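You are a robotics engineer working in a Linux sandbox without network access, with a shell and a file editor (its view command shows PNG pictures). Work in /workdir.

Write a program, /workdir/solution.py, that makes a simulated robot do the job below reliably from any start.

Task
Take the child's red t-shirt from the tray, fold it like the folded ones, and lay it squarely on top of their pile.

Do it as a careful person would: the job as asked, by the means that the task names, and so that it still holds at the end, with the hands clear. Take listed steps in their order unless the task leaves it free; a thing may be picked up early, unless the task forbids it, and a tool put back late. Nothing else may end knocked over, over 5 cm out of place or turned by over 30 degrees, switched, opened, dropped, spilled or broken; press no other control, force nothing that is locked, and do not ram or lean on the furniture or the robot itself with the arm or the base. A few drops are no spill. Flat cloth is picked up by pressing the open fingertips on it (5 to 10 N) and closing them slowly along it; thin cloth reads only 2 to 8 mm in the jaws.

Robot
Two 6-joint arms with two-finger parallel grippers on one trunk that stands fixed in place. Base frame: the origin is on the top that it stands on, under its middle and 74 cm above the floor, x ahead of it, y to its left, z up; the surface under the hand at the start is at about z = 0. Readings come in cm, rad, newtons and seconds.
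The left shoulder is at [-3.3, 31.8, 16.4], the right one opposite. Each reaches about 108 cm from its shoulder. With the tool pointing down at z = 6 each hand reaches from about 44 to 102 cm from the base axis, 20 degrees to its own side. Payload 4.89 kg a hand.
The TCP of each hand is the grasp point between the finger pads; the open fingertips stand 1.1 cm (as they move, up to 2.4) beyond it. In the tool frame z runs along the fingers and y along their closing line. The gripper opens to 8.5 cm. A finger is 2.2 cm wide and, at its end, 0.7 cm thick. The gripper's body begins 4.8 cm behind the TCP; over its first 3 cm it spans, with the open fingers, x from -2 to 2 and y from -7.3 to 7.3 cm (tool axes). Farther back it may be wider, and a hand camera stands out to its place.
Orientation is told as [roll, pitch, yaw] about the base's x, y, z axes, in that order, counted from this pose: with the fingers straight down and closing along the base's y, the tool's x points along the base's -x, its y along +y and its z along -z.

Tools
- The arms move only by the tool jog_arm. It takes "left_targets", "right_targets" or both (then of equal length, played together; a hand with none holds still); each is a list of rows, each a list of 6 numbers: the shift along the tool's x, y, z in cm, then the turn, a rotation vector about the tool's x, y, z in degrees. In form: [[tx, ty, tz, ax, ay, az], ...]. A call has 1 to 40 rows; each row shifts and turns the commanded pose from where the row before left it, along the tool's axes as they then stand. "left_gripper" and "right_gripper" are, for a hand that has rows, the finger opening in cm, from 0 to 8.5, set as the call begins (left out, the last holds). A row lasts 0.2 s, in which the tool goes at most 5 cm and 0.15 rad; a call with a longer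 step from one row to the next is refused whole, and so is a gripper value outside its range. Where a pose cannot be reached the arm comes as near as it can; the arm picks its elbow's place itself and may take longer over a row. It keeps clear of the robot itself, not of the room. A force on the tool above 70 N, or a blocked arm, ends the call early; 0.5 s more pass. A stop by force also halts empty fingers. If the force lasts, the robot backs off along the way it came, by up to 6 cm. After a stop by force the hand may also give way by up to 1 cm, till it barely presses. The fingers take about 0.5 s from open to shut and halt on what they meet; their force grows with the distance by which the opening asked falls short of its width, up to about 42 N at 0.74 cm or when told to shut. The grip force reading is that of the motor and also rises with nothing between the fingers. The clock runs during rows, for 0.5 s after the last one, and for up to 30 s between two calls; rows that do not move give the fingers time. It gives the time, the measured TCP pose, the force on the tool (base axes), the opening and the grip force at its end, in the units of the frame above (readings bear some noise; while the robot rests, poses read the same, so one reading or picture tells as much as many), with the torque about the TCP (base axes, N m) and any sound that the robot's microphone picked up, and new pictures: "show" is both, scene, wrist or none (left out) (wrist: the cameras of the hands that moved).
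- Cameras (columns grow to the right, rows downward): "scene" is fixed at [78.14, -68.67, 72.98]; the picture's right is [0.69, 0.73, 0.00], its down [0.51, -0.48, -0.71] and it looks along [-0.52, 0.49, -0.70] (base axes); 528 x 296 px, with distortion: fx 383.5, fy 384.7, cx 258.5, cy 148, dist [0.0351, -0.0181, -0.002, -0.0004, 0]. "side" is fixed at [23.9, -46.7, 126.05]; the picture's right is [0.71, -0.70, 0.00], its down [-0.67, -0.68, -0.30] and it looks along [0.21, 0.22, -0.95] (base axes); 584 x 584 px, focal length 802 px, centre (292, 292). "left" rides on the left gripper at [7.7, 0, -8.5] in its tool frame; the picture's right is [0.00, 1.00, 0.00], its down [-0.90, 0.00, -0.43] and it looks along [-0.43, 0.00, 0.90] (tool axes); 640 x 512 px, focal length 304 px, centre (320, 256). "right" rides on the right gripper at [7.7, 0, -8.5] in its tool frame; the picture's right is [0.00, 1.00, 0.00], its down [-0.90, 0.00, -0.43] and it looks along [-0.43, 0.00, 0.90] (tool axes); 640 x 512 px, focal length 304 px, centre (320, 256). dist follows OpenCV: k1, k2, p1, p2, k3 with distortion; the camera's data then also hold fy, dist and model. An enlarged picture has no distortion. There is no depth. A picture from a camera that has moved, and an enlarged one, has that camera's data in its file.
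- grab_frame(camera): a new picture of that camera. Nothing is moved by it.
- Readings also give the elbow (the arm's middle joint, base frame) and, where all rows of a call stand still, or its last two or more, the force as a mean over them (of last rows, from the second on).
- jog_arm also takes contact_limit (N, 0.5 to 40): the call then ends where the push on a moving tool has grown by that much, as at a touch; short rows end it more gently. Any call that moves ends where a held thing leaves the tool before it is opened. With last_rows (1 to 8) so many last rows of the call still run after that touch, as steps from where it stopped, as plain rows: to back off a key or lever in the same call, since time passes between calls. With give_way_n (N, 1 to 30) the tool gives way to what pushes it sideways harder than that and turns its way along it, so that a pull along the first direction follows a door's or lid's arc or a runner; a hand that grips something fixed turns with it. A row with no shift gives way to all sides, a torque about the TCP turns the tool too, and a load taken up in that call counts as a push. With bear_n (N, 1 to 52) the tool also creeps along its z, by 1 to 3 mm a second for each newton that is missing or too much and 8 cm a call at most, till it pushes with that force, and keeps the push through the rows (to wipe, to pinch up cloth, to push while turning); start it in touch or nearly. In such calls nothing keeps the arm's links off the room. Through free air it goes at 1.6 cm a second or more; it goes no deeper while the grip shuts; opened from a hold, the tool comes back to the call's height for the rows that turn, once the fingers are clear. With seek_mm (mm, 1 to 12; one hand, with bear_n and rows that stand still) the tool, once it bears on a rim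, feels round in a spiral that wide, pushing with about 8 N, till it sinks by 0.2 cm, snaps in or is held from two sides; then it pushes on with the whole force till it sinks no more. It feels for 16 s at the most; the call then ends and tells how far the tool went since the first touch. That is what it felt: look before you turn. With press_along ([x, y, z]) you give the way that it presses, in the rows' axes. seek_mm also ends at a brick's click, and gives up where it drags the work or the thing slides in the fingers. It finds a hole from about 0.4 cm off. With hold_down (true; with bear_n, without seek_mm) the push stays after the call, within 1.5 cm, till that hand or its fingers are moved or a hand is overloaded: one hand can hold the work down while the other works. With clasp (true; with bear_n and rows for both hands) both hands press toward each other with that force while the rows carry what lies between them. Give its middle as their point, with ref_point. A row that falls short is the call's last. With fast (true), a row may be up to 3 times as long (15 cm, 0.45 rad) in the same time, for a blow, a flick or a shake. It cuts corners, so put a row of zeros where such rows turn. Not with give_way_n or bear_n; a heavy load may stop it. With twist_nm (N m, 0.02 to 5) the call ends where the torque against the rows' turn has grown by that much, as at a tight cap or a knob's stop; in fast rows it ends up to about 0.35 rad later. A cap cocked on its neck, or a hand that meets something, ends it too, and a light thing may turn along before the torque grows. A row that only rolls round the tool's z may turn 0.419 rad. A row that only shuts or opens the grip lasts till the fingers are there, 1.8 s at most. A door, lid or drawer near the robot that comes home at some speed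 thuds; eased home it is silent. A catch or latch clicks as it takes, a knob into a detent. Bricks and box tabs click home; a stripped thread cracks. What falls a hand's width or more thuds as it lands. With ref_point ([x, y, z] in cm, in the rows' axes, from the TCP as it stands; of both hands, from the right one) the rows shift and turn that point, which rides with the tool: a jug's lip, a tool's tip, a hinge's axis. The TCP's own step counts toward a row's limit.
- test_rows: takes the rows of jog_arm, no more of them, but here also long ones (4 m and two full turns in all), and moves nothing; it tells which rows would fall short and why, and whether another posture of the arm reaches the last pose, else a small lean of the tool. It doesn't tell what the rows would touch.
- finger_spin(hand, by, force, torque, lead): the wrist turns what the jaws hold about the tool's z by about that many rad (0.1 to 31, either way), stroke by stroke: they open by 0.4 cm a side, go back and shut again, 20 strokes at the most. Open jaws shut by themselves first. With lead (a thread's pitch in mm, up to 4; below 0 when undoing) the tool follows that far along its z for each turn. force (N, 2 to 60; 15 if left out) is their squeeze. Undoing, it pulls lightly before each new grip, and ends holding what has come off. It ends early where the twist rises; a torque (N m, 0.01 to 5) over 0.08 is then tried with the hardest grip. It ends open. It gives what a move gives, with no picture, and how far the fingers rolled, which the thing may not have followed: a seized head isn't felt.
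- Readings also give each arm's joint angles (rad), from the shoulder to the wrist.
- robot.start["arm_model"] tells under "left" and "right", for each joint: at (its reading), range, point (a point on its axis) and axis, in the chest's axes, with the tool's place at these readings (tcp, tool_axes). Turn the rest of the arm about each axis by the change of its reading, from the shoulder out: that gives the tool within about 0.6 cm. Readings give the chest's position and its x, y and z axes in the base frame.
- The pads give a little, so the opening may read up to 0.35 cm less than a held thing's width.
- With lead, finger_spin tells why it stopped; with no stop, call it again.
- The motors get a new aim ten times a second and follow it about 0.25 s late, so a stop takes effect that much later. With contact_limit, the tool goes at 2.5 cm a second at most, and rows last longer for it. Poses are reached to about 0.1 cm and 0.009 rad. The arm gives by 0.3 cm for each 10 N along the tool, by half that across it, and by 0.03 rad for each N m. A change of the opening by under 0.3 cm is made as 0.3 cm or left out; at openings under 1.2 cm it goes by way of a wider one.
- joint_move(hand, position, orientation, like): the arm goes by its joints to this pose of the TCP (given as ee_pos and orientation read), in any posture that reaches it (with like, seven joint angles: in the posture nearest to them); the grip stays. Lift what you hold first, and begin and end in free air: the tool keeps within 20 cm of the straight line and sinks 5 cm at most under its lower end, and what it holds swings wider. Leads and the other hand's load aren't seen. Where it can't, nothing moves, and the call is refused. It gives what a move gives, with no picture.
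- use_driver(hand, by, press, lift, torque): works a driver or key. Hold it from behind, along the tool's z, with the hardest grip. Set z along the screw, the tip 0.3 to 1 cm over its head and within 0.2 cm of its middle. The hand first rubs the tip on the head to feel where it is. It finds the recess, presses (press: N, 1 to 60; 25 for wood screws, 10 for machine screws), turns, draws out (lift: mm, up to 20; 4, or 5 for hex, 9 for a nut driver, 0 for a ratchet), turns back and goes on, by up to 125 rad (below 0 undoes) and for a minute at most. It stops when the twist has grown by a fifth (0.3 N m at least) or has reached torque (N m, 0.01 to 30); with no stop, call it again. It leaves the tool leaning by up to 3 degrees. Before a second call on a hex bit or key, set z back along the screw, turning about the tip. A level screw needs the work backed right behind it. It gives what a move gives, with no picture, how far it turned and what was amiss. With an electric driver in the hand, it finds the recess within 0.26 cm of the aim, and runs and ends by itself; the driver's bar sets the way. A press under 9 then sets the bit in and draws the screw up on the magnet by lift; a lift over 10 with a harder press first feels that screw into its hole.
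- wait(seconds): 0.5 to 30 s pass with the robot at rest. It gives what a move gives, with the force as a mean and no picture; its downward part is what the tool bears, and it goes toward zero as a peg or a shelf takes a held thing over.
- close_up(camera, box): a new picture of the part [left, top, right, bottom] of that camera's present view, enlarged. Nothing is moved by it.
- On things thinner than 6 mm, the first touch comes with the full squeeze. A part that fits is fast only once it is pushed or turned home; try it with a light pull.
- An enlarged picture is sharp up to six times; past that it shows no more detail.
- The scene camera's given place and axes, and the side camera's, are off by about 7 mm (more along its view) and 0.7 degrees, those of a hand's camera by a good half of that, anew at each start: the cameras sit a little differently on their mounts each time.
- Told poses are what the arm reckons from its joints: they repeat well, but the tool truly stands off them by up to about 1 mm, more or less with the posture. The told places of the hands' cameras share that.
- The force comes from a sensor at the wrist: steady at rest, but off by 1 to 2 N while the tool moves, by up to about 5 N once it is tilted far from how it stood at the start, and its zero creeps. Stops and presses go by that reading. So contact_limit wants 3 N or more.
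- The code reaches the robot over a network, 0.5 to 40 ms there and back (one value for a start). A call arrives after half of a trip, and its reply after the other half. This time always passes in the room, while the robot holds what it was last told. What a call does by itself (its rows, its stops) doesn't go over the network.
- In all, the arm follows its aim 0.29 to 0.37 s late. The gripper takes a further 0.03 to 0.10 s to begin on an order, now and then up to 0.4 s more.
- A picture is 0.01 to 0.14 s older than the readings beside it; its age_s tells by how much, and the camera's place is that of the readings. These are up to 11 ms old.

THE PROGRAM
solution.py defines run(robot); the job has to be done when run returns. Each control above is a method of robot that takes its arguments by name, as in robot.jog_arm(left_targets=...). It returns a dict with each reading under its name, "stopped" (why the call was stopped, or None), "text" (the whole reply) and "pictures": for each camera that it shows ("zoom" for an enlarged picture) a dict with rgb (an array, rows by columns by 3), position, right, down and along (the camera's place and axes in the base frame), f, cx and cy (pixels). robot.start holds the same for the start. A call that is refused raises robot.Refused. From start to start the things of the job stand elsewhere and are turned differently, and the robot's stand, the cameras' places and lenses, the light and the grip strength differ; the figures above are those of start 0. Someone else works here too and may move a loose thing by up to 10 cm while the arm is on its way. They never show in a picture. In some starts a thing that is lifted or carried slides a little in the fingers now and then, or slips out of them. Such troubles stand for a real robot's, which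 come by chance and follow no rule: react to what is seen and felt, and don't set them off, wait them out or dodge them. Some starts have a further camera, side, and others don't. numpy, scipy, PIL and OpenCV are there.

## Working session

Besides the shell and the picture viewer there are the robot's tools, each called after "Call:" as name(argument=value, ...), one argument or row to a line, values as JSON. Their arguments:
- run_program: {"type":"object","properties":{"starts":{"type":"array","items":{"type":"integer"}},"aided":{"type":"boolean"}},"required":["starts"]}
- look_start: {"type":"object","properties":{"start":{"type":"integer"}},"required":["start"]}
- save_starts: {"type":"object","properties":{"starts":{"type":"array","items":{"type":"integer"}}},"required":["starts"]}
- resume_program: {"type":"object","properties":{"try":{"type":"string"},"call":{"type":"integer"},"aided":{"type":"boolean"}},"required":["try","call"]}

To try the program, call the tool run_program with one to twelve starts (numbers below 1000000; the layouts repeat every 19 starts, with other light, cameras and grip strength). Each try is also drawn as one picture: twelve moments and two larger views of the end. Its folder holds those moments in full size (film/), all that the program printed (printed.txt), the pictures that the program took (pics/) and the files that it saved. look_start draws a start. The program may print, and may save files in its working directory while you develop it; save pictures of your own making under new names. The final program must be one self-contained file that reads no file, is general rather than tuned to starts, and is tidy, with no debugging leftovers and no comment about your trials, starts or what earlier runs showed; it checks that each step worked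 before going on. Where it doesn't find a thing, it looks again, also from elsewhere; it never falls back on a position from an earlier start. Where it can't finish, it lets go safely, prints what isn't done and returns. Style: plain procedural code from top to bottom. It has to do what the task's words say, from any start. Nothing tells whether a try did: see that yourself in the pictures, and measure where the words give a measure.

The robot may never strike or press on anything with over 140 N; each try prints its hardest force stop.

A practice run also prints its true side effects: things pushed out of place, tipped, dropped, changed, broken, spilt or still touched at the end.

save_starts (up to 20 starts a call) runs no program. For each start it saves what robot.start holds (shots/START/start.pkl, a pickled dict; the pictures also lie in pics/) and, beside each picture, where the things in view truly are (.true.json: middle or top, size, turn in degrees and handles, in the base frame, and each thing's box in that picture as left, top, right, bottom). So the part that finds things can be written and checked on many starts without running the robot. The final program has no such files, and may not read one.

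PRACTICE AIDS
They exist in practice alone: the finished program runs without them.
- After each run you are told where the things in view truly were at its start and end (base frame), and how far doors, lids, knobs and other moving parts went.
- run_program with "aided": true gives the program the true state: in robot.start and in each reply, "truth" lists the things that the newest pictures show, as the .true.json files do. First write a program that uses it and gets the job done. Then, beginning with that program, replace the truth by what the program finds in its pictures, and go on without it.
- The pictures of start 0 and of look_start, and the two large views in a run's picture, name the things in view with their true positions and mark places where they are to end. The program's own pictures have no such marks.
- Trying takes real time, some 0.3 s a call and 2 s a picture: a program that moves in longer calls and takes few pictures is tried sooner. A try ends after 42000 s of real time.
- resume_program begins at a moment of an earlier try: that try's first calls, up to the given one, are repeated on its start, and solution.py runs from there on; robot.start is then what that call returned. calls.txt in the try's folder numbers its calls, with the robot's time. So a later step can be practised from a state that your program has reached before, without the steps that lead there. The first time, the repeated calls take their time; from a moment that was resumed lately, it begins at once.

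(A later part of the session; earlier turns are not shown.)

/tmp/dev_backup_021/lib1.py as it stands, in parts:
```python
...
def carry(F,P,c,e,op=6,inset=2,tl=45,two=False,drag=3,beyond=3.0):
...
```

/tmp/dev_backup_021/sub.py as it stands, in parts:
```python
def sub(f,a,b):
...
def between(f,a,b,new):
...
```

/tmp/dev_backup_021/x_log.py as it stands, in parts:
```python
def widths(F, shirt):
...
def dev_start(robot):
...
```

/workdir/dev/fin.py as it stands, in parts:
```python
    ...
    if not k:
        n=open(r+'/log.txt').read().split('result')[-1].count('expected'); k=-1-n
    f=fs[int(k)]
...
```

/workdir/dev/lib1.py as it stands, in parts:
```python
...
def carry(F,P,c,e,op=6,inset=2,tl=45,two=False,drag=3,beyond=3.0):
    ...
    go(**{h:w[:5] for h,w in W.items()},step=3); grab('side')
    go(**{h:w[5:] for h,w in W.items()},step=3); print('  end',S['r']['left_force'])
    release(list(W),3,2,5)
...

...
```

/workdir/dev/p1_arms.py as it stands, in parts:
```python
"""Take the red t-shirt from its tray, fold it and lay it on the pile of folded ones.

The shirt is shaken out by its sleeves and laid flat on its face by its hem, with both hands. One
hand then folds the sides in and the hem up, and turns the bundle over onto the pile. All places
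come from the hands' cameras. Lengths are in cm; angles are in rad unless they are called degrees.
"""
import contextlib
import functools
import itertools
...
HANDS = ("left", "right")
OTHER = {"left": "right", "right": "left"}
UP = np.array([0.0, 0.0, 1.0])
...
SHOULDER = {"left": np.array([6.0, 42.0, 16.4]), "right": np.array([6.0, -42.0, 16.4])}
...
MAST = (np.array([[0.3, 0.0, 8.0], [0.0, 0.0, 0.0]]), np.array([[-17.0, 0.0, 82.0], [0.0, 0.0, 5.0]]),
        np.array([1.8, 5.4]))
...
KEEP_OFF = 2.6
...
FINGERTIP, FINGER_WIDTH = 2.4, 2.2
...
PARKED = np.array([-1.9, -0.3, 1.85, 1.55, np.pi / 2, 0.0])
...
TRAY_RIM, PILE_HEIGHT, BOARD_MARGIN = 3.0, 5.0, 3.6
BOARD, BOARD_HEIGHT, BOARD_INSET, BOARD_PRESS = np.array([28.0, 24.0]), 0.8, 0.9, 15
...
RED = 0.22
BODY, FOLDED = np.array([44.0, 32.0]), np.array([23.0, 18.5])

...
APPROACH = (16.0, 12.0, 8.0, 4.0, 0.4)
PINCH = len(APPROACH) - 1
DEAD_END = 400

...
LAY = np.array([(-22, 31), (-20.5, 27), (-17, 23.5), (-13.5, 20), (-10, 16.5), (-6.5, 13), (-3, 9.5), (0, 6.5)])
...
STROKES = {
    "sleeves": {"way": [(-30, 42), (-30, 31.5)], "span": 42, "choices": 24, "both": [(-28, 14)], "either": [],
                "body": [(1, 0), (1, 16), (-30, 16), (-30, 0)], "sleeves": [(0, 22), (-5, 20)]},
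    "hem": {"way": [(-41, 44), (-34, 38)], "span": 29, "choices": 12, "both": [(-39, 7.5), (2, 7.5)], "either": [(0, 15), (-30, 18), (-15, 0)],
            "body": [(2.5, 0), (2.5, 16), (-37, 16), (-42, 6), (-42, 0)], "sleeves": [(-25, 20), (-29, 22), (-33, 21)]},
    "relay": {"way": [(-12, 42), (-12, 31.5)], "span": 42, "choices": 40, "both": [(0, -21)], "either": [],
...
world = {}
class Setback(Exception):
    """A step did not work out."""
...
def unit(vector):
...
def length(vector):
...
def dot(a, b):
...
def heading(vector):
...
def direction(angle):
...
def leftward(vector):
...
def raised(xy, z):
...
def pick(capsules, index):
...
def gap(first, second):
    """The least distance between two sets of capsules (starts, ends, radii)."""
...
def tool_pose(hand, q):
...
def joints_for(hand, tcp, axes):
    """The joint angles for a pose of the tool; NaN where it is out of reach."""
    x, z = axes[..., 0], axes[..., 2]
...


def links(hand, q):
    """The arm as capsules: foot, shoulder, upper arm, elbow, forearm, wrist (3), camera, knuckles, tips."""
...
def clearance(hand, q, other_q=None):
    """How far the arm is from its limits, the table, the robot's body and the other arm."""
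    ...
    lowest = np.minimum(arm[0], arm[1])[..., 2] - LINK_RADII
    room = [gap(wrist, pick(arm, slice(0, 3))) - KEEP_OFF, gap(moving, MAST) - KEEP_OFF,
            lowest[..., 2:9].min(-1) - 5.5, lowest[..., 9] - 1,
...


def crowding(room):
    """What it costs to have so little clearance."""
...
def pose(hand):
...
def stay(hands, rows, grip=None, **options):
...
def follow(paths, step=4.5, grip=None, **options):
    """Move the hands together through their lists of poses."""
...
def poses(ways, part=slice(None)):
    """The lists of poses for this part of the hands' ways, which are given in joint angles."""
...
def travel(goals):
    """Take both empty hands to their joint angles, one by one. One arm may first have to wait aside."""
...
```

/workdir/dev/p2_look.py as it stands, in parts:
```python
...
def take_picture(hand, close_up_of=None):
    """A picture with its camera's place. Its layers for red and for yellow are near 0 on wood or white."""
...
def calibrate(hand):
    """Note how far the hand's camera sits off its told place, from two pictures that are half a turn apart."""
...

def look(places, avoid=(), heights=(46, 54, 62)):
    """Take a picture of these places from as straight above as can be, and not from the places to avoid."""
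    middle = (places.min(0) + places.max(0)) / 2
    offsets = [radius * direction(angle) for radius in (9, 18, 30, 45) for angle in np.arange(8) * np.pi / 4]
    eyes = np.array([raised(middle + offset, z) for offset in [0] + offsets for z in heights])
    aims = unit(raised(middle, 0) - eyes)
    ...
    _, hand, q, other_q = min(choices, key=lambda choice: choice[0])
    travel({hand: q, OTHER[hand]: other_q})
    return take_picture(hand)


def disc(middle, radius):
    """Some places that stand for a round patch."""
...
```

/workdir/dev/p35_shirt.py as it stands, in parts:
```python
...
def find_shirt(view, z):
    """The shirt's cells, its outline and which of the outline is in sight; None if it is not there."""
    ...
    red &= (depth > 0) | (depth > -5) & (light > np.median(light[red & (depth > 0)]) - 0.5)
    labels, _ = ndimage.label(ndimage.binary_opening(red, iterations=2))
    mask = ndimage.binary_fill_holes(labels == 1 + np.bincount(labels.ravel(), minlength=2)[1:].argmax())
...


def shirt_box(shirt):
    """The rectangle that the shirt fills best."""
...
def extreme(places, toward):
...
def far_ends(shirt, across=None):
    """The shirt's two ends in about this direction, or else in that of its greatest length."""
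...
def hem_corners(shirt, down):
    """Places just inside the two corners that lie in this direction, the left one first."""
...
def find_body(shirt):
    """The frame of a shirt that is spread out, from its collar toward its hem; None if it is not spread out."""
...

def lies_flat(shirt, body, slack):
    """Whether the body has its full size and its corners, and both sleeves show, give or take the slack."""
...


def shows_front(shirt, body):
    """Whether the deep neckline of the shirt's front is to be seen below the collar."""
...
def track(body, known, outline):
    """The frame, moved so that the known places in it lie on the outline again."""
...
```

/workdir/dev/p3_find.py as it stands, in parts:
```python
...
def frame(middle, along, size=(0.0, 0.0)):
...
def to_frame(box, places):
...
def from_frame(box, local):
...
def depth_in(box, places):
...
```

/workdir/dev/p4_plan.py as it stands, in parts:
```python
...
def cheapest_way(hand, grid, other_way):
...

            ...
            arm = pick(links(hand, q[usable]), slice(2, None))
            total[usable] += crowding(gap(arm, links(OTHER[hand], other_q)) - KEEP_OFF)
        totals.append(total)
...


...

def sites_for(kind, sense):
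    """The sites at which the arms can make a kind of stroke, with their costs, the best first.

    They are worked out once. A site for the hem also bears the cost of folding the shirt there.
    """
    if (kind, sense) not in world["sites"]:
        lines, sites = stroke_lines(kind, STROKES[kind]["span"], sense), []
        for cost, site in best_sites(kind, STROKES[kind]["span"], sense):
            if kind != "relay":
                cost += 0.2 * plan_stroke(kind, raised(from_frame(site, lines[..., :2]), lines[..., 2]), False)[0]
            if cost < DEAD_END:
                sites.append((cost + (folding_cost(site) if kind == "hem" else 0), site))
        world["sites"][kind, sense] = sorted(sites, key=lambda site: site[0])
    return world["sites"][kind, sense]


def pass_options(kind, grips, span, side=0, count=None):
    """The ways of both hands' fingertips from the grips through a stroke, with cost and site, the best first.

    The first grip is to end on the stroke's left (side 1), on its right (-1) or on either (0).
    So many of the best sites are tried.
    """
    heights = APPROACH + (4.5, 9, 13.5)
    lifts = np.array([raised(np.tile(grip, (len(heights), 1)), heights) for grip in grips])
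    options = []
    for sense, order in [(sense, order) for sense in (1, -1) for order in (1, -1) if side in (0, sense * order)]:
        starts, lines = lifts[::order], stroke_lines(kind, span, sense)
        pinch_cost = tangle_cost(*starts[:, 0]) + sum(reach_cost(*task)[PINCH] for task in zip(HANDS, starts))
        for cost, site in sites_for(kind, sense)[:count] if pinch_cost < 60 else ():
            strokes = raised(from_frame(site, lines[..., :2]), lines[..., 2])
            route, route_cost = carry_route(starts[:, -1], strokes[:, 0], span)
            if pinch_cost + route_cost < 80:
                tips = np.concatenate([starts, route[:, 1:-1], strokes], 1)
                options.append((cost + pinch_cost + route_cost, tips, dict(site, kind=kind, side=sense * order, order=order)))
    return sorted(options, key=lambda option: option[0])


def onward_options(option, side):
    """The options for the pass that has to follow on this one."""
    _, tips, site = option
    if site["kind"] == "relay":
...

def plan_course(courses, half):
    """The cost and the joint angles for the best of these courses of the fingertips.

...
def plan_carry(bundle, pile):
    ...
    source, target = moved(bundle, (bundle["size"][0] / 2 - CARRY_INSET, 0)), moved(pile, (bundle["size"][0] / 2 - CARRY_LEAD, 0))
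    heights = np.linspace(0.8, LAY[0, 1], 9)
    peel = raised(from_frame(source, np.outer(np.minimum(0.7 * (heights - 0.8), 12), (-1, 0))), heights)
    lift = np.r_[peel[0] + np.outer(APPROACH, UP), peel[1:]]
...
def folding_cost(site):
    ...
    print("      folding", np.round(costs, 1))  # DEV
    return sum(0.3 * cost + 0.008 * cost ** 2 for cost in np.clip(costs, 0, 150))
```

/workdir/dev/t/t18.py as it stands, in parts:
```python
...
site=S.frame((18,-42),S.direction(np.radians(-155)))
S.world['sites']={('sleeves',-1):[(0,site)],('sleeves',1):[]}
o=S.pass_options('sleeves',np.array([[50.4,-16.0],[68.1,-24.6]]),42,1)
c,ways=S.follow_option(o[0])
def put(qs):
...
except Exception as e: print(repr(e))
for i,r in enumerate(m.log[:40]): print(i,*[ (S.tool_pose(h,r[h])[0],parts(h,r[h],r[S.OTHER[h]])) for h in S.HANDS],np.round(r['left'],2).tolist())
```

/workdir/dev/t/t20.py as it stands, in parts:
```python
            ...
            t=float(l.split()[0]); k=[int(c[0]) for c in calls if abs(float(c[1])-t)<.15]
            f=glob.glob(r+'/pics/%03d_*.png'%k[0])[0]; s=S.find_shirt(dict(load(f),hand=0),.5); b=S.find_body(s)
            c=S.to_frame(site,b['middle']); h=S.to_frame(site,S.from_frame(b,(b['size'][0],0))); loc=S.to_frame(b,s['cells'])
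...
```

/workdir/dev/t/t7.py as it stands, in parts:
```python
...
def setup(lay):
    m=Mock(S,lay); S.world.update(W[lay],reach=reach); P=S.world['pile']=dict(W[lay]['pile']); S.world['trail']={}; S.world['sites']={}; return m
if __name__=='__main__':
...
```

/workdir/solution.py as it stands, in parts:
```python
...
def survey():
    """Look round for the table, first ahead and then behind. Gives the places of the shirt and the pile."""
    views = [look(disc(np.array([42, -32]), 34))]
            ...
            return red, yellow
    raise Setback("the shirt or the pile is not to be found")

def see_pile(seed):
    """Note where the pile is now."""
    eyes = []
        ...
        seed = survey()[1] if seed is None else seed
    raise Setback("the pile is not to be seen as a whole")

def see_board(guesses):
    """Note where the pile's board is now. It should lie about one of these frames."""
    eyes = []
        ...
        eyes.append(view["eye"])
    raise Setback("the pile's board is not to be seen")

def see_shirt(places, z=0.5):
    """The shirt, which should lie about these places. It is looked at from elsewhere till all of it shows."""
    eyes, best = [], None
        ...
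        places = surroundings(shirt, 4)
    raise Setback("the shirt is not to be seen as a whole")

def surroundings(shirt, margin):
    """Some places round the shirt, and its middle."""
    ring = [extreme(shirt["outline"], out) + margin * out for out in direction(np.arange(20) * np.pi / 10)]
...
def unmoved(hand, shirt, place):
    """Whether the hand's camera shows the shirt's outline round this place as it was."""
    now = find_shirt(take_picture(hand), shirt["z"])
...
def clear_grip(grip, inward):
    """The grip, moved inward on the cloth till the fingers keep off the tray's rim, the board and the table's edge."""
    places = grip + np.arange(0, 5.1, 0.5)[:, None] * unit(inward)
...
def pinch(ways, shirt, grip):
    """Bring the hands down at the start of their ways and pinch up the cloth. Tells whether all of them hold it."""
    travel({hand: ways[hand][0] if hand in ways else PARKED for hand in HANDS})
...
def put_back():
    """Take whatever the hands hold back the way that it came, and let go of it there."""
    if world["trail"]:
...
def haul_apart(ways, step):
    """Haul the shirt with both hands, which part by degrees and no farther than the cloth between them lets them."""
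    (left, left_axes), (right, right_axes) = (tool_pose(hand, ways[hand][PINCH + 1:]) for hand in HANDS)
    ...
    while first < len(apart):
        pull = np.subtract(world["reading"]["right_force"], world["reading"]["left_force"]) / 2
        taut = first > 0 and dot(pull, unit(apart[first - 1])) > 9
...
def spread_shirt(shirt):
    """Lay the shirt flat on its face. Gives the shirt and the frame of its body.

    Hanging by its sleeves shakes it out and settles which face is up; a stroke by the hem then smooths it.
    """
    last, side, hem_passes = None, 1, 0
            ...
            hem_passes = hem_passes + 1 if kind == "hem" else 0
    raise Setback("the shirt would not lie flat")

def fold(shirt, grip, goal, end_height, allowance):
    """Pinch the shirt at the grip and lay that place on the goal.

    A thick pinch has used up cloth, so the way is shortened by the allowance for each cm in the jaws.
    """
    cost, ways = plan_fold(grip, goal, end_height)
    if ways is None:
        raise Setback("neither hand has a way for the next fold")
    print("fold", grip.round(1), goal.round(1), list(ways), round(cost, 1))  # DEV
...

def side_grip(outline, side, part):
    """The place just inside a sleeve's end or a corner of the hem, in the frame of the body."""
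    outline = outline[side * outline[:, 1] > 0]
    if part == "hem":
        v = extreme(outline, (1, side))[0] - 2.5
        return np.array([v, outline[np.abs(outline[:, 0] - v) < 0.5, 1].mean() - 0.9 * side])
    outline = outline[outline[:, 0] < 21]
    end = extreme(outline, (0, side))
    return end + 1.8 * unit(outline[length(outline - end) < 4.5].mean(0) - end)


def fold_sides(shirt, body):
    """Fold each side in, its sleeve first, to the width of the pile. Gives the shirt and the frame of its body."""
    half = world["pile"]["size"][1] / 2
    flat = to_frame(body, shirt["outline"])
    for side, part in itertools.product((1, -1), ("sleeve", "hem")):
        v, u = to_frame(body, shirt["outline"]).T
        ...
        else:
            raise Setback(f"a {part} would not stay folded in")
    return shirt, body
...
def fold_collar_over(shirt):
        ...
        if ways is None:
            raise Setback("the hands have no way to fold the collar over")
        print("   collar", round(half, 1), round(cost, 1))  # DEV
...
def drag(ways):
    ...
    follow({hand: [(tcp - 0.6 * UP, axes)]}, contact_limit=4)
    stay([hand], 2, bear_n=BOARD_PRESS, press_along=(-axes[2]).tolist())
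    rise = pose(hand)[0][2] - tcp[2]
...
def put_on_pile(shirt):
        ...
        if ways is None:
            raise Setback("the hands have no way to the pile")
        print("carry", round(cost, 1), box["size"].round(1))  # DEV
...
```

```bash
cd /workdir; sed -i "s#f=glob.glob(r+'/pics/%03d_\*.png'%k\[0\])\[0\]#f=glob.glob(r+'/pics/%03d_*.png'%k[0])[0] if glob.glob(r+'/pics/%03d_*.png'%k[0]) else glob.glob(r+'/pics/%03d_*.png'%(k[0]+1))[0]#" dev/t/t20.py; grep -n grab runs/035_start553/calls.txt | sed -n 12,20p; python dev/t/t20.py 033 035
```

```text
41:41 133.0 s grab_frame
46:46 162.6 s grab_frame
56:56 185.1 s grab_frame
58:58 187.0 s grab_frame
61:61 194.6 s grab_frame
72:72 223.2 s grab_frame
77:77 239.0 s grab_frame
86:86 253.6 s grab_frame
88:88 259.2 s grab_frame
    532 grips after sleeves [[-24.6, -11.5], [-21.8, 15.8]]Traceback (most recent call last):
  File "/workdir/dev/t/t20.py", line 15, in <module>
    f=glob.glob(r+'/pics/%03d_*.png'%k[0])[0] if glob.glob(r+'/pics/%03d_*.png'%k[0]) else glob.glob(r+'/pics/%03d_*.png'%(k[0]+1))[0]; s=S.find_shirt(dict(load(f),hand=0),.5); b=S.find_body(s)
                                                                                           ~~~~~~~~~~~~~~~~~~~~~~~~~~~~~~~~~~~~~~~~^^^
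IndexError: list index out of range
```

```bash
cd /workdir; python - <<'E'
s=open('dev/t/t20.py').read()
i=s.index("            t=float"); j=s.index("s=S.find_shirt")
s=s[:i]+"            t=float(l.split()[0]); k=[i for i,c in enumerate(calls) if abs(float(c[1])-t)<.15]\n            f=[f for f in sorted(glob.glob(r+'/pics/*.png')) if '/000_' not in f and 'zoom' not in f][k[0]]; "+s[j:]
open('dev/t/t20.py','w').write(s)
E
python dev/t/t20.py 033 035
```

```text
    532 grips after sleeves [[-24.6, -11.5], [-21.8, 15.8]]
532 hem -1 collar [-41.6  -0.4] hem [3.4 0.4] top [0.7, 0.7, 0.5, 0.4] bottom 0.5
    533 grips after sleeves [[-22.9, -11.8], [-22.2, 15.1]]
533 hem -1 collar [-41.   1.] hem [2.  0.3] top [0.4, 0.3, 0.1, -0.1] bottom -0.1
    536 grips after sleeves [[-24.8, -12.2], [-22.6, 14.5]]
536 hem -1 collar [-40.5  -1.2] hem [ 2.4 -0.4] top [0.9, 0.8, 0.5, 0.3] bottom 0.1
    537 grips after sleeves [[-23.6, -13.0], [-23.1, 14.1]]
537 hem -1 collar [-41.3   1.6] hem [2.7 0. ] top [0.7, 0.7, 0.6, 0.5] bottom 0.0
    537 grips after sleeves [[-23.8, -14.6], [-24.2, 13.7]]
537 hem 1 collar [-41.3  -0.6] hem [3.  0.1] top [-0.6, -0.4, -0.2, 0.2] bottom -0.1
    540 grips after sleeves [[-24.5, -12.1], [-22.8, 15.9]]
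540 hem -1 collar [-42.8   1.2] hem [1.2 0.5] top [0.7, 0.7, 0.5, 0.4] bottom 0.0
    550 grips after sleeves [[-22.6, -13.2], [-20.2, 15.2]]
550 hem 1 collar [-40.6  -3.2] hem [ 3.1 -0.9] top [1.1, 0.9, 0.5, -0.0] bottom 1.8
550 hem 1 collar [-40.2   2.8] hem [3.1 0.5] top [0.1, -0.1, -0.5, -0.3] bottom 0.4
550 hem 1 collar [-41.   2.] hem [3.  1.2] top [0.5, 0.1, -0.4, -0.2] bottom -0.7
    553 grips after relay [[0.8, -21.3], [0.8, 21.7]]
    553 grips after sleeves [[-24.1, -11.7], [-23.0, 15.4]]
553 hem 1 collar [-39.6   0.5] hem [2.1 0.5] top [2.6, 1.0, 0.6, 0.5] bottom -0.3
    554 grips after relay [[-0.1, -22.4], [1.5, 20.7]]
    554 grips after sleeves [[-25.6, -14.6], [-27.2, 12.4]]
554 hem 1 collar [-37.5   0.2] hem [ 2.2 -0.5] top [1.0, 0.7, 0.7, 0.4] bottom -0.2
554 hem 1 collar [-37.6   1.9] hem [ 2.5 -0.9] top [1.7, 1.2, 0.6, -0.2] bottom 0.4
554 hem 1 collar [-40.9   0.8] hem [1.5 0.8] top [-0.3, -0.6, -0.6, -0.1] bottom -0.8
    556 grips after sleeves [[-23.6, -12.6], [-23.0, 14.1]]
556 hem 1 collar [-42.2  -0.5] hem [ 2.9 -1.2] top [0.6, 0.3, 0.3, 0.0] bottom 0.3
    557 grips after relay [[-0.2, -20.8], [0.4, 20.8]]
    557 grips after sleeves [[-25.6, -9.6], [-23.2, 16.3]]
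557 hem 1 collar [-39.2  -0.1] hem [ 2.7 -0.1] top [0.7, 0.8, 0.8, 0.5] bottom -0.4
    565 grips after relay [[-0.9, 21.7], [-1.6, -21.4]]
    565 grips after sleeves [[-27.3, -12.4], [-25.7, 15.9]]
565 hem -1 collar [-40.4  -0.2] hem [3.1 2.1] top [0.2, -0.4, -0.7, -0.1] bottom -0.2
```

```bash
cd /workdir/dev; cp p5_steps.py old/p5_035.py; cp p4_plan.py old/p4_035.py; cat > /tmp/e1.py <<'E'
from sub import *
# ---- p1
between('p1_arms.py','"""Take the red','import contextlib','''"""Take the red t-shirt from its tray, fold it and lay it on the pile of folded ones.

Both hands shake the shirt out by its sleeves and lay it flat on its face by its hem. One hand folds
the sides in; both fold the collar over to the hem, and carry the bundle to the pile by its fold.
Where they cannot both reach the pile, its board is slid out for that and back again. All places
come from the hands' cameras. Lengths are in cm; angles are in rad unless they are called degrees.
"""
''')
sub('p1_arms.py','''"choices": 24, "both": [(-28, 14)], "either": [],
                "body": [(1, 0), (1, 16), (-30, 16), (-30, 0)]''','''"choices": 24, "both": [(-24.5, 14)], "either": [],
                "body": [(1, 0), (1, 16), (-28, 16), (-28, 0)]''')
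sub('p1_arms.py','[(-41, 44), (-34, 38)]','[(-44.5, 44), (-37.5, 38)]')
sub('p1_arms.py','''    room = [gap(wrist, pick(arm, slice(0, 3))) - KEEP_OFF, gap(moving, MAST) - KEEP_OFF,''','''    room = [gap(wrist, pick(arm, slice(0, 3))) - world["keep_off"], gap(moving, MAST) - world["keep_off"],''')
sub('p1_arms.py','links(OTHER[hand], other_q)) - KEEP_OFF','links(OTHER[hand], other_q)) - world["keep_off"]')
sub('p4_plan.py','links(OTHER[hand], other_q)) - KEEP_OFF','links(OTHER[hand], other_q)) - world["keep_off"]')
sub('p1_arms.py','DEAD_END = 400','DEAD_END, MOST_SETBACKS = 400, 12')
# ---- p2
sub('p2_look.py','''def look(places, avoid=(), heights=(46, 54, 62)):
    """Take a picture of these places from as straight above as can be, and not from the places to avoid."""''','''def viewpoint(places, avoid):
    """The hand and both arms' joint angles for a view of these places from well above, and not from those to avoid."""''')
sub('p2_look.py','for z in heights])','for z in (46, 54, 62)])')
sub('p2_look.py','''    travel({hand: q, OTHER[hand]: other_q})
    return take_picture(hand)
''','''    return hand, {hand: q, OTHER[hand]: other_q}
''')
# ---- p35
sub('p35_shirt.py','''def lies_flat(''','''def centred(shirt, body):
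    """The frame of the body, set on the line from the middle of the collar to the middle of the hem."""
    v = to_frame(body, shirt["cells"])[:, 0]
    collar, hem = shirt["cells"][v < 4].mean(0), shirt["cells"][v > body["size"][0] - 8].mean(0)
    return frame(collar - to_frame(body, collar)[0] * unit(hem - collar), hem - collar, body["size"])


def bundle_box(shirt, along):
    """The box of the folded shirt, which points about this way from its collar to its fold."""
    box = turned(shirt_box(shirt), along)
    collar, fold = to_frame(box, shirt["outline"])[:, 0].min(), box["size"][0] / 2
    print("   box", round(fold - collar, 1), box["size"][1], widths(box, shirt))  # DEV
    return frame(from_frame(box, ((collar + fold) / 2, 0)), box["along"], (fold - collar, box["size"][1]))


def lies_flat(''')
# ---- p4
between('p4_plan.py','def sites_for(','def plan_course(','''def sites_for(kind, sense):
    """The sites at which the arms can make a kind of stroke, with their costs, the best first.

    They are worked out once. The cost includes the site's outlook: roughly what the rest of the job costs from there.
    """
    if (kind, sense) not in world["sites"]:
        lines, sites = stroke_lines(kind, STROKES[kind]["span"], sense), []
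        for cost, site in best_sites(kind, STROKES[kind]["span"], sense):
            if kind != "relay":
                cost += 0.2 * plan_stroke(kind, raised(from_frame(site, lines[..., :2]), lines[..., 2]), False)[0]
            if cost < DEAD_END:
                site["outlook"] = folding_cost(site) if kind == "hem" else outlook(hem_options(site)) if kind == "sleeves" else 0
                sites.append((cost + site["outlook"], site))
        world["sites"][kind, sense] = sorted(sites, key=lambda site: site[0])
    return world["sites"][kind, sense]


def outlook(options):
    return min([DEAD_END] + [option[0] for option in options])


def pass_options(kind, grips, span, side=0, count=None):
    """The ways of both hands' fingertips from the grips through a stroke, with cost and site, the best first.

    The first grip is to end on the stroke's left (side 1), on its right (-1) or on either (0).
    So many of the best sites are tried.
    """
    heights = APPROACH + (4.5, 9, 13.5)
    lifts = np.array([raised(np.tile(grip, (len(heights), 1)), heights) for grip in grips])
    options = []
    for sense, order in [(sense, order) for sense in (1, -1) for order in (1, -1) if side in (0, sense * order)]:
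        starts, lines = lifts[::order], stroke_lines(kind, span, sense)
        pinch_cost = tangle_cost(*starts[:, 0]) + sum(reach_cost(*task)[PINCH] for task in zip(HANDS, starts))
        for cost, site in sites_for(kind, sense)[:count] if pinch_cost < 60 else ():
            strokes = raised(from_frame(site, lines[..., :2]), lines[..., 2])
            route, route_cost = carry_route(starts[:, -1], strokes[:, 0], span)
            if pinch_cost + route_cost < 80:
                tips = np.concatenate([starts, route[:, 1:-1], strokes], 1)
                options.append((cost + pinch_cost + route_cost, tips, dict(site, kind=kind, side=sense * order, order=order)))
    return sorted(options, key=lambda option: option[0])


def hem_options(site):
    """The options for the pass by the hem, once the shirt has been laid down at this site by its sleeves."""
    (along, left), = STROKES["sleeves"]["both"]
    return pass_options("hem", from_frame(site, [(along, -left), (along, left)]), STROKES["hem"]["span"], 1, 5)


def relay_options(grips, span, side):
    """The options for a relay, the best first. Their sites hold the options for the pass that is to follow."""
    options = []
    for cost, tips, site in pass_options("relay", grips, span):
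        onward = pass_options("sleeves", tips[::site["order"], -1, :2], span, side, 3)
        options.append((cost + outlook(onward), tips, dict(site, outlook=outlook(onward), onward=onward)))
    return sorted(options, key=lambda option: option[0])


def best_pass(options, look_ahead=True):
    """The cost, the joint angles and the site of the option that the arms can best follow and go on from."""
    best = np.inf, None, None
    for rough_cost, tips, site in options[:40]:
        if best[0] < rough_cost + 5:
            break
        cost, ways = plan_stroke(site["kind"], tips)
        print("   option" if look_ahead else "      option", round(rough_cost, 1), site["kind"], site["side"] * site["order"], site["middle"], round(np.degrees(heading(site["along"]))), "dp", round(cost, 1))  # DEV
        cost = rough_cost + 0.5 * cost if cost < 200 else np.inf
        if look_ahead and site["kind"] != "hem" and cost < best[0]:
            onward = site["onward"] if site["kind"] == "relay" else hem_options(site)
            cost += min(best_pass(onward[:4], False)[0], DEAD_END) - site["outlook"]
        best = min(best, (cost, ways, site), key=lambda choice: choice[0])
    return best if np.isfinite(best[0]) else (np.inf, None, None)


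def plan_pass(kind, grips, span, side):
    """Joint angles for both hands to pinch the grips, carry the shirt and lay it down, and the site.

    Where the mast stands between the shirt and all good sites, the plan is for a relay instead: the
    shirt is put down where the hands can take hold of it by its sleeves anew and go on.
    """
    cost, ways, site = best_pass(pass_options(kind, grips, span, side))
    if cost > DEAD_END / 2 and kind == "sleeves":
        relay = best_pass(relay_options(grips, span, side))
        cost, ways, site = relay if relay[0] < min(cost - 40, DEAD_END) or ways is None else (cost, ways, site)
    if ways is None:
        raise Setback("the hands have no way to spread the shirt from where it lies")
    print("   planned", round(cost, 1))  # DEV
    return ways, site


''')
sub('p4_plan.py','''    heights = np.linspace(0.8, LAY[0, 1], 9)
    peel = raised(from_frame(source, np.outer(np.minimum(0.7 * (heights - 0.8), 12), (-1, 0))), heights)''','''    heights = np.linspace(0.8 + PILE_HEIGHT * (depth_in(pile, source["middle"]) > -3), LAY[0, 1], 9)
    peel = raised(from_frame(source, np.outer(np.minimum(0.7 * (heights - heights[0]), 12), (-1, 0))), heights)''')
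sub('p4_plan.py','np.clip(costs, 0, 150)','np.clip(costs, 0, 180)')
E
PYTHONPATH=. python /tmp/e1.py
cat > p5_steps.py <<'E'


# ---------------------------------------------------------------- letting go, and getting over a setback

def haul(paths, step):
    """Move hands that hold cloth, and note their trail. An arm that is held up at one place goes on to the next."""
    for tries_left in (3, 2, 1, 0):
        try:
            follow(paths, step)
        except Setback:
            if world["reading"]["stopped"] or not tries_left:
                raise
        finally:
            offsets = sum(length(np.array([tcp for tcp, _ in path]) - pose(hand)[0]) for hand, path in paths.items())
            done = offsets.argmin() + 1
            for hand, path in paths.items():
                world["trail"].setdefault(hand, []).extend(path[:done])
        paths = {hand: path[done:] for hand, path in paths.items()}
        if not any(paths.values()):
            return


def let_go(hands, grip):
    """Open the jaws this far and draw the hands back from the cloth, aside where they need the room."""
    stay(hands, 1, grip)
    drifts, goals, ways = raised(square(0, 6, 2.0).reshape(-1, 2), 0), {}, {}
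    for hand in HANDS:
        tcp, axes = pose(hand)
        goals[hand] = tcp + (drifts + (3 * UP - 8 * axes[:, 2]) * (tcp[2] < 25) if hand in hands else np.zeros((1, 3)))
        ways[hand] = joints_for(hand, tcp + np.linspace(0.25, 1, 4)[:, None, None] * (goals[hand] - tcp), axes)
    left, right = np.broadcast_arrays(ways["left"][:, :, None], ways["right"][:, None])
    costs = (crowding(clearance("left", left, right)) + crowding(clearance("right", right, left))).sum(0)
    costs += 0.5 * np.add.outer(*(length(drifts[:len(goals[hand])]) ** 2 for hand in HANDS))
    best = dict(zip(HANDS, np.unravel_index(costs.argmin(), costs.shape)))
    world["trail"] = {}
    follow({hand: [(goals[hand][best[hand]], pose(hand)[1])] for hand in hands}, 3)


def put_back():
    """Take whatever the hands hold back the way that it came, and let go of it there."""
    if world["trail"]:
        with contextlib.suppress(Setback, world["robot"].Refused):
            haul({hand: [(tcp + UP, axes) for tcp, axes in path[::-1]] for hand, path in world["trail"].items()}, 3)
    with contextlib.suppress(Setback, world["robot"].Refused):
        let_go(HANDS, 4)


@contextlib.contextmanager
def second_chance():
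    """After a setback within this, the job goes on with empty hands; the arms then keep wider of what held them up."""
    try:
        yield
        world["keep_off"] = KEEP_OFF
    except (Setback, world["robot"].Refused) as setback:
        world["setbacks"] += 1
        if world["setbacks"] > MOST_SETBACKS:
            raise
        print(f"Trying again, because {setback}.")
        world["keep_off"] = KEEP_OFF + 0.7 * ("out of reach" in str(setback))
        put_back()


# ---------------------------------------------------------------- seeing where things are

def look(places, avoid=()):
    """Take a picture of these places, but not from those to avoid."""
    while True:
        with second_chance():
            hand, goals = viewpoint(places, avoid)
            travel(goals)
            return take_picture(hand)


def survey():
    """Look round for the table, first ahead and then behind. Gives the places of the shirt and the pile."""
    views = [look(disc(np.array([42, -32]), 34))]
    for middle in np.array([(42, 32), (-36, 36), (-30, -10), (-36, -45), (70, 0)]):
        views.append(look(disc(middle, 34)))
        world["table"] = find_table(views)
        red, yellow = find_patch(views, "red", 2), find_patch(views, "yellow", PILE_HEIGHT)
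        if yellow is None and "pile" in world:
            yellow = world["pile"]["middle"]
        if red is not None and yellow is not None and (len(views) > 3 or min(red[0], yellow[0]) > 10):
            return red, yellow
    raise Setback("the shirt or the pile is not to be found")


def see_pile(seed):
    """Note where the pile is now."""
    eyes = []
    for _ in range(3):
        view = look(disc(seed, 20), eyes)
        pile = find_pile(view)
        print("   pile", pile and (pile["middle"].round(1), pile["size"], round(np.degrees(heading(pile["along"])), 1)))  # DEV
        if pile and np.abs(pile["size"] - FOLDED).max() < 2:
            world["pile"] = pile
            return
        eyes.append(view["eye"])
        seed = find_patch([view], "yellow", PILE_HEIGHT)
        seed = survey()[1] if seed is None else seed
    raise Setback("the pile is not to be seen as a whole")


def see_board(guesses):
    """Note where the pile's board is now. It should lie about one of these frames."""
    eyes = []
    for likely in guesses * 2:
        view = look(disc(likely["middle"], 21), eyes)
        fit, board = max((find_board(view, guess) for guess in guesses), key=lambda found: found[0])
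        if fit > 0.42:
            world["board"] = board
            return
        eyes.append(view["eye"])
    raise Setback("the pile's board is not to be seen")


def see_shirt(places, z=0.5):
    """The shirt, which should lie about these places. It is looked at from elsewhere till all of it shows."""
    eyes, best = [], None
    for _ in range(5):
        view = look(places, eyes)
        shirt = find_shirt(view, z)
        if shirt is None:
            places = disc(survey()[0], 25)
            continue
        if best is None or shirt["clear"].mean() > best["clear"].mean():
            best = dict(shirt, view=view)
        if best["clear"].mean() > 0.98 - 0.05 * len(eyes):
            return best
        eyes.append(view["eye"])
        places = surroundings(shirt, 4)
    raise Setback("the shirt is not to be seen as a whole")


def surroundings(shirt, margin):
    """Some places round the shirt, and its middle."""
    ring = [extreme(shirt["outline"], out) + margin * out for out in direction(np.arange(20) * np.pi / 10)]
    return np.array(ring + [shirt["cells"].mean(0)])


def unmoved(hand, shirt, place):
    """Whether the hand's camera shows the shirt's outline round this place as it was."""
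    now = find_shirt(take_picture(hand), shirt["z"])
    near = now and now["outline"][now["clear"] & (length(now["outline"] - place) < 12)]
    if near is None or len(near) < 20:
        return False
    print("   hover", hand, len(near), np.percentile(cKDTree(shirt["outline"]).query(near)[0], [25, 50, 75]).round(1))  # DEV
    return np.median(cKDTree(shirt["outline"]).query(near)[0]) < 1.3


# ---------------------------------------------------------------- handling cloth

def opening(hand):
    return world["reading"][hand + "_opening"]


def holding(hands):
    return all(opening(hand) > 0.05 for hand in hands)


def clear_grip(grip, inward):
    """The grip, moved inward on the cloth till the fingers keep off the tray's rim, the board and the table's edge."""
    places = grip + np.arange(0, 5.1, 0.5)[:, None] * unit(inward)
    room = np.maximum(free_depth(places), depth_in(world["tray"], places) - 1 if world["tray"] else -np.inf)
    return places[np.minimum(room, 3).argmax()]


def pinch(ways, shirt, grip):
    """Bring the hands down at the start of their ways and pinch up the cloth."""
    travel({hand: ways[hand][0] if hand in ways else PARKED for hand in HANDS})
    if not any(unmoved(hand, shirt, tool_pose(hand, way[PINCH])[0][:2]) for hand, way in ways.items()):
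        raise Setback("the shirt is not where it was")
    follow(poses(ways, slice(1, PINCH)), 4.2, grip)
    for hand, path in poses(ways, slice(PINCH, PINCH + 1)).items():
        follow({hand: path}, contact_limit=5)
    stay(ways, 2, bear_n=6)
    stay(ways, 1, 0, bear_n=6)
    print("   pinch", [(hand, opening(hand), np.round(pose(hand)[0], 1).tolist(), round(np.degrees(np.arccos(min(1, -pose(hand)[1][2, 2]))))) for hand in ways])  # DEV
    if not holding(ways):
        raise Setback("the pinch missed the cloth")
    world["trail"] = {hand: [pose(hand)] for hand in ways}


def haul_apart(ways, step):
    """Haul the shirt with both hands, which part by degrees and no farther than the cloth between them lets them."""
    (left, left_axes), (right, right_axes) = (tool_pose(hand, ways[hand][PINCH + 1:]) for hand in HANDS)
    apart = left - right + FINGERTIP * (left_axes - right_axes)[..., 2]
    allowed, first = length(apart[0]), 0
    while first < len(apart):
        pull = np.subtract(world["reading"]["right_force"], world["reading"]["left_force"]) / 2
        taut = first > 0 and dot(pull, unit(apart[first - 1])) > 9
        print("   apart", round(allowed, 1), dot(pull, unit(apart[first - 1])).round(1))  # DEV
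        allowed += -2.5 if taut else 3.5
        wider = np.flatnonzero(length(apart[first:]) > allowed)
        part = slice(first, len(apart) if taut or not wider.size else first + wider[0] + 1)
        excess = unit(apart) * np.clip(length(apart) - allowed, 0, None)[:, None] / 2
        haul({"left": list(zip(left - excess, left_axes))[part],
              "right": list(zip(right + excess, right_axes))[part]}, step)
        first = part.stop


# ---------------------------------------------------------------- spreading and folding

def make_pass(shirt, kind, grips, side):
    """Take the shirt up by two places and lay it down in a stroke. Gives it anew, and the site if it got there."""
    if world["tray"] is None or depth_in(world["tray"], shirt["cells"].mean(0)) < 5:
        grips = np.array([clear_grip(grip, shirt["cells"].mean(0) - grip) for grip in grips])
    span = length(grips[0] - grips[1]) + 1 if kind == "hem" else STROKES[kind]["span"]
    ways, site = plan_pass(kind, grips, span, side)
    print("pass", kind, side, grips.round(1).tolist(), site["kind"], site["side"] * site["order"], site["middle"], round(np.degrees(heading(site["along"]))))  # DEV
    laid = False
    with second_chance():
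        pinch(ways, shirt, 4)
        haul_apart(ways, 4.6)
        laid = True
        let_go(HANDS, 3)
    if not laid:
        return see_shirt(surroundings(shirt, 6), shirt["z"]), None
    covered = np.array(STROKES[site["kind"]]["body"] + STROKES[site["kind"]]["sleeves"] + [(0, span / 2 + 2)])
    return see_shirt(from_frame(site, np.r_[covered, covered * (1, -1)])), site


def spread_shirt(shirt):
    """Lay the shirt flat on its face. Gives the shirt and the frame of its body.

    Hanging by its sleeves shakes it out and settles which face is up; a stroke by the hem then smooths it.
    """
    last, side, hem_passes = {"kind": None}, 1, 0
    for _ in range(12):
        body = find_body(shirt) if last["kind"] in ("hem", None) else None
        flat = body and lies_flat(shirt, body, 0.5 * max(hem_passes - 1, 0))
        if flat and not shows_front(shirt, body):
            return shirt, centred(shirt, body)
        if flat or body and hem_passes >= 3:
            outline = to_frame(body, shirt["outline"])
            kind, side = "sleeves", -1 if flat else 1
            grips = from_frame(body, [side_grip(outline, -1, "sleeve"), side_grip(outline, 1, "sleeve")])
        elif last["kind"] == "relay":
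            kind, grips = "sleeves", far_ends(shirt, last["side"] * leftward(last["along"]))
        elif last["kind"] == "sleeves":
            kind, side, grips = "hem", 1, hem_corners(shirt, -last["along"])
        elif body or last["kind"] == "hem" and hem_passes < 3:
            kind, side, grips = "hem", 1, hem_corners(shirt, (body or last)["along"])
        else:
            kind, side = "sleeves", 1
            grips = np.array(sorted(far_ends(shirt), key=lambda end: length(end - SHOULDER["left"][:2])))
        shirt, site = make_pass(shirt, kind, grips, side)
        if site:
            last, hem_passes = site, hem_passes + 1 if kind == "hem" else 0
    raise Setback("the shirt would not lie flat")


def fold(shirt, grip, goal, end_height, allowance):
    """Pinch the shirt at the grip and lay that place on the goal.

    A thick pinch has used up cloth, so the way is shortened by the allowance for each cm in the jaws.
    """
    cost, ways = plan_fold(grip, goal, end_height)
    if ways is None:
        raise Setback("neither hand has a way for the next fold")
    print("fold", grip.round(1), goal.round(1), list(ways), round(cost, 1))  # DEV
    pinch(ways, shirt, 4)
    (hand, path), = poses(ways, slice(PINCH + 1, None)).items()
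    extra = raised(allowance * (0.28 - min(opening(hand), 0.5)) * unit(goal - grip), 0)
    haul({hand: [(tcp + share * extra, axes) for (tcp, axes), share in zip(path, np.linspace(0, 1, len(path)))]}, 3)
    let_go(ways, 2.5)


def fold_sides(shirt, body):
    """Fold each side in, its sleeve first, to the width of the pile. Gives the shirt and the frame of its body.

    The second side makes up for half of what the first one is off. The shoulders widen again in the carry.
    """
    half = world["pile"]["size"][1] / 2
    flat = to_frame(body, shirt["outline"])
    for side, part in itertools.product((1, -1), ("sleeve", "hem")):
        v, u = to_frame(body, shirt["outline"]).T
        near, wanted = (v > 30, half - 0.4) if part == "hem" else (v < 18, half - 1.1)
        lack = np.clip(wanted - np.percentile(u[near & (u > half / 2)], 60), -2, 1) if side < 0 else 0
        crease = half - 0.35 + lack / 2
        v, u = side_grip(flat, side, part)
        goal = v - 1.5 * (part == "hem"), 2 * side * crease - u
        for _ in range(4):
            outline = to_frame(body, shirt["outline"])
            end, target = from_frame(body, [side_grip(outline, side, part), goal])
            grip = clear_grip(end, target - end)
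            with second_chance():
                fold(shirt, grip, target + end - grip, *((1.2, 0) if part == "hem" else (1.8, 13)))
            shirt = see_shirt(surroundings(shirt, 2))
            body = track(body, outline[side * outline[:, 1] < 3], shirt["outline"])
            v, u = to_frame(body, shirt["outline"]).T
            print("   sides", side, part, round(crease, 1), widths(body, shirt))  # DEV
            if (side * u[v > 30 if part == "hem" else v < 18]).max() < half + 2.5:
                break
        else:
            raise Setback(f"a {part} would not stay folded in")
    return shirt, body


def fold_collar_over(shirt, along):
    """Take both shoulders of the shirt, whose hem lies this way, over to the hem. Gives the shirt and its box."""
    for _ in range(4):
        strip = turned(shirt_box(shirt), along)
        v, u = to_frame(strip, shirt["outline"]).T
        top = u[v < v.min() + 5]
        middle, half = (top.min() + top.max()) / 2, np.ptp(top) / 2 - 1.5
        grip = max(v[np.abs(u - middle - side * half) < 0.6].min() for side in (1, -1)) + 1.2
        crease = v.min() + world["pile"]["size"][0] + 0.2
        cost, ways = plan_fold(*from_frame(strip, [(grip, middle), (2 * crease - grip, 0)]), 2.4, half)
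        if ways is None:
            raise Setback("the hands have no way to fold the collar over")
        print("   collar", round(half, 1), round(cost, 1))  # DEV
        with second_chance():
            pinch(ways, shirt, 4.5)
            haul(poses(ways, slice(PINCH + 1, None)), 3)
            let_go(HANDS, 4)
        shirt = see_shirt(surroundings(shirt, 2), 1.2)
        if np.ptp(shirt["outline"] @ along) < FOLDED[0] + 8:
            return shirt, bundle_box(shirt, -along)
    raise Setback("the collar would not stay folded over")


# ---------------------------------------------------------------- onto the pile

def drag(ways):
    """Press the shut fingers on the board and, if they have met it, take them along their way."""
    (hand, path), = poses(ways).items()
    travel({hand: ways[hand][0], OTHER[hand]: PARKED})
    follow({hand: path[1:PINCH]}, 4, 0)
    (tcp, axes), stroke = path[PINCH], path[PINCH + 1:]
    press = {"bear_n": BOARD_PRESS, "press_along": (-axes[2]).tolist()}
    follow({hand: [(tcp - 0.6 * UP, axes)]}, contact_limit=4)
    stay([hand], 2, **press)
    rise = pose(hand)[0][2] - tcp[2]
    print("   press", hand, (pose(hand)[0] - tcp).round(2), world["reading"][hand + "_force"])  # DEV
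    if abs(rise) < 0.5:
        follow({hand: [(tcp + rise * UP, axes) for tcp, axes in stroke]}, 2, **press)
        print("   slid", (pose(hand)[0] - stroke[-1][0]).round(2), world["reading"][hand + "_force"])  # DEV
    let_go([hand], 0)


def slide_board(goal, bundle=None):
    """Drag the pile's board toward the goal, stroke by stroke, keeping it off the bundle."""
    misses = []
    for _ in range(12):
        board = world["board"]
        print("   slide", (goal["middle"] - board["middle"]).round(1), np.degrees(angle_between(board, goal)).round(1))  # DEV
        stroke = misfit(board, goal) > 2.2 and plan_drag(board, goal, bundle, misses)
        if not stroke:
            return
        ways, frames, place = stroke
        with second_chance():
            drag(ways)
        see_board([frames[-1], frames[len(frames) // 2], board])
        print("      expected", frames[-1]["middle"].round(1), np.degrees(heading(frames[-1]["along"])).round(1))  # DEV
        if misfit(world["board"], board) < 0.3 * misfit(frames[-1], board):
            misses.append(place)


def put_on_pile(shirt, box):
    """Take the bundle up by the corners of its fold and lay it on the pile, till its edges match the pile's."""
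    for _ in range(4):
        pile = world["pile"]
        cost, ways = plan_carry(box, pile)
        if ways is None:
            raise Setback("the hands have no way to the pile")
        print("carry", round(cost, 1), box["size"].round(1))  # DEV
        with second_chance():
            pinch(ways, shirt, 5)
            haul(poses(ways, slice(PINCH + 1, None)), 2.5)
            box, world["trail"] = pile, {}
            follow({hand: [(pose(hand)[0] + raised(2 * pile["along"], 0), pose(hand)[1])] for hand in HANDS}, 1.2, grip=5)
            let_go(HANDS, 5)
        shirt = see_shirt(disc(box["middle"], 20), 1.2 + PILE_HEIGHT * (depth_in(pile, box["middle"]) > 0))
        if box is pile and find_patch([shirt["view"]], "yellow", PILE_HEIGHT) is not None:
            see_board([pile])
            world["pile"] = dict(world["board"], size=pile["size"])
        box = bundle_box(shirt, box["along"])
        local = to_frame(world["pile"], shirt["outline"])
        print("   result", widths(world["pile"], shirt))  # DEV
        if np.abs(np.abs([local.min(0), local.max(0)]) - pile["size"] / 2).max() < TOLERANCE or misfit(box, world["pile"]) < 1.5:
            if np.abs(box["size"] - pile["size"]).max() > TOLERANCE:
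                raise Setback("the folded shirt lies on the pile, but is not of the others' size")
            return
    raise Setback("the folded shirt would not lie squarely on the pile")


def deliver(shirt, box):
    """Get the bundle onto the pile. If the pile's board has to come out for that, it goes back in any case."""
    see_pile(world["pile"]["middle"])
    goal = plan_delivery(box, world["pile"])[1]
    if goal is world["pile"]:
        put_on_pile(shirt, box)
        return
    see_board([world["pile"]])
    home = world["board"]
    try:
        slide_board(goal, box)
        see_pile(world["board"]["middle"])
        put_on_pile(shirt, box)
    finally:
        if world["trail"]:
            put_back()
        slide_board(home)
    if misfit(world["board"], home) > 4.5:
        raise Setback("the pile's board would not slide back to its place")


# ---------------------------------------------------------------- the job

def run(robot):
    dev_start(robot)  # DEV
    world.update(robot=robot, reading=robot.start, offsets=dict.fromkeys(HANDS, np.zeros(3)),
                 keep_off=KEEP_OFF, setbacks=0, trail={}, sites={})
    world["reach"] = {hand: map_reach(hand) for hand in HANDS}
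    try:
        for hand in HANDS:
            with second_chance():
                calibrate(hand)
        red, yellow = survey()
        see_pile(yellow)
        shirt = see_shirt(disc(red, 20), 1.0)
        world["tray"] = find_tray(shirt["view"], shirt["cells"].mean(0))
        shirt, body = spread_shirt(shirt)
        shirt, body = fold_sides(shirt, body)
        shirt, box = fold_collar_over(shirt, body["along"])
        deliver(shirt, box)
    except (Setback, robot.Refused) as setback:
        put_back()
        print(f"The job is not done: {setback}.")
E
cat > /tmp/e2.py <<'E'
from sub import *
sub('p35_shirt.py','def lies_flat(','''def side_grip(outline, side, part):
    """The place just inside a sleeve's end or a corner of the hem, in the frame of the body."""
    outline = outline[side * outline[:, 1] > 0]
    if part == "hem":
        v = extreme(outline, (1, side))[0] - 2.5
        return np.array([v, outline[np.abs(outline[:, 0] - v) < 0.5, 1].mean() - 0.9 * side])
    outline = outline[outline[:, 0] < 21]
    end = extreme(outline, (0, side))
    return end + 1.8 * unit(outline[length(outline - end) < 4.5].mean(0) - end)


def lies_flat(''')
sub('p1_arms.py','BODY, FOLDED = np.array([44.0, 32.0]), np.array([23.0, 18.5])','BODY, FOLDED, TOLERANCE = np.array([44.0, 32.0]), np.array([23.0, 18.5]), 2.5')
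E
PYTHONPATH=. python /tmp/e2.py; cd ..; dev/build.sh dev/x_log.py
sed -i "s/S.world\['trail'\]={}; S.world\['sites'\]={}; return m/S.world.update(trail={},sites={},keep_off=S.KEEP_OFF,setbacks=0,offsets=dict.fromkeys(S.HANDS,np.zeros(3))); return m/" dev/t/t7.py
cd dev/t; sed -i "s/S.world\['sites'\]={('sleeves',-1):\[(0,site)\]/S.world['sites']={('sleeves',-1):[(0,dict(site,outlook=0))]/; s/c,ways=S.follow_option(o\[0\])/c,ways=S.plan_stroke('sleeves',o[0][1])/; s/m.log\[:40\]/m.log[:8]/" t18.py;  time OMP_NUM_THREADS=1 python t18.py | sed 's/array//g' | cut -c1-200
```

```text
1626 solution.py
CALL at 5 {'left_targets': 32}
CALL at 37 {'right_targets': 12}
CALL at 49 {'left_targets': 33}
KeyError('f')
0 (([  9.3, -22.4,   3.3]), 'self 26.4 mast 6.0(6) other 5.3(8,0)') (([ 26.9, -61. ,   3.4]), 'self 5.7 mast 27.1(3) other 5.3(0,8)') [1.25, 0.51, 1.88, 2.6, 1.41, 2.49]
1 (([  9.5, -21.4,   6. ]), 'self 26.1 mast 6.3(6) other 6.3(8,0)') (([ 27.4, -61.5,   6.2]), 'self 7.9 mast 24.1(3) other 6.3(0,8)') [1.24, 0.45, 1.9, 2.55, 1.41, 2.48]
2 (([  9.7, -20.4,   8.7]), 'self 25.9 mast 6.7(6) other 6.9(8,2)') (([ 27.9, -62. ,   8.9]), 'self 10.1 mast 22.0(3) other 6.9(2,8)') [1.23, 0.38, 1.9, 2.49, 1.41, 2.47]
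3 (([  9.9, -19.4,  11.4]), 'self 25.8 mast 7.2(6) other 6.0(8,2)') (([ 28.4, -62.5,  11.7]), 'self 12.2 mast 20.6(3) other 6.0(2,8)') [1.22, 0.32, 1.91, 2.43, 1.4, 2.46]
4 (([ 10. , -18.4,  14. ]), 'self 25.8 mast 7.7(6) other 5.0(7,2)') (([ 28.9, -63. ,  14.4]), 'self 14.3 mast 19.7(3) other 5.0(2,7)') [1.21, 0.26, 1.9, 2.37, 1.4, 2.45]
5 (([  9.5, -15.8,  17.3]), 'self 25.5 mast 7.8(6) other 5.5(7,2)') (([ 28.9, -63. ,  14.4]), 'self 14.3 mast 19.7(3) other 5.5(2,7)') [1.21, 0.17, 1.92, 2.26, 1.42, 2.45]
6 (([  9.5, -13.2,  20.1]), 'self 25.4 mast 8.4(6) other 5.2(7,3)') (([ 28.9, -63. ,  14.4]), 'self 14.3 mast 19.7(3) other 5.2(3,7)') [1.2, 0.08, 1.92, 2.17, 1.44, 2.44]
7 (([ 13.5, -12.2,  20.6]), 'self 25.3 mast 11.3(6) other 5.0(8,2)') (([ 28.9, -63. ,  14.4]), 'self 14.3 mast 19.7(3) other 5.0(2,8)') [1.13, 0.07, 1.93, 2.15, 1.44, 2.38]
real	0m3.199s
user	0m2.699s
sys	0m0.424s
```

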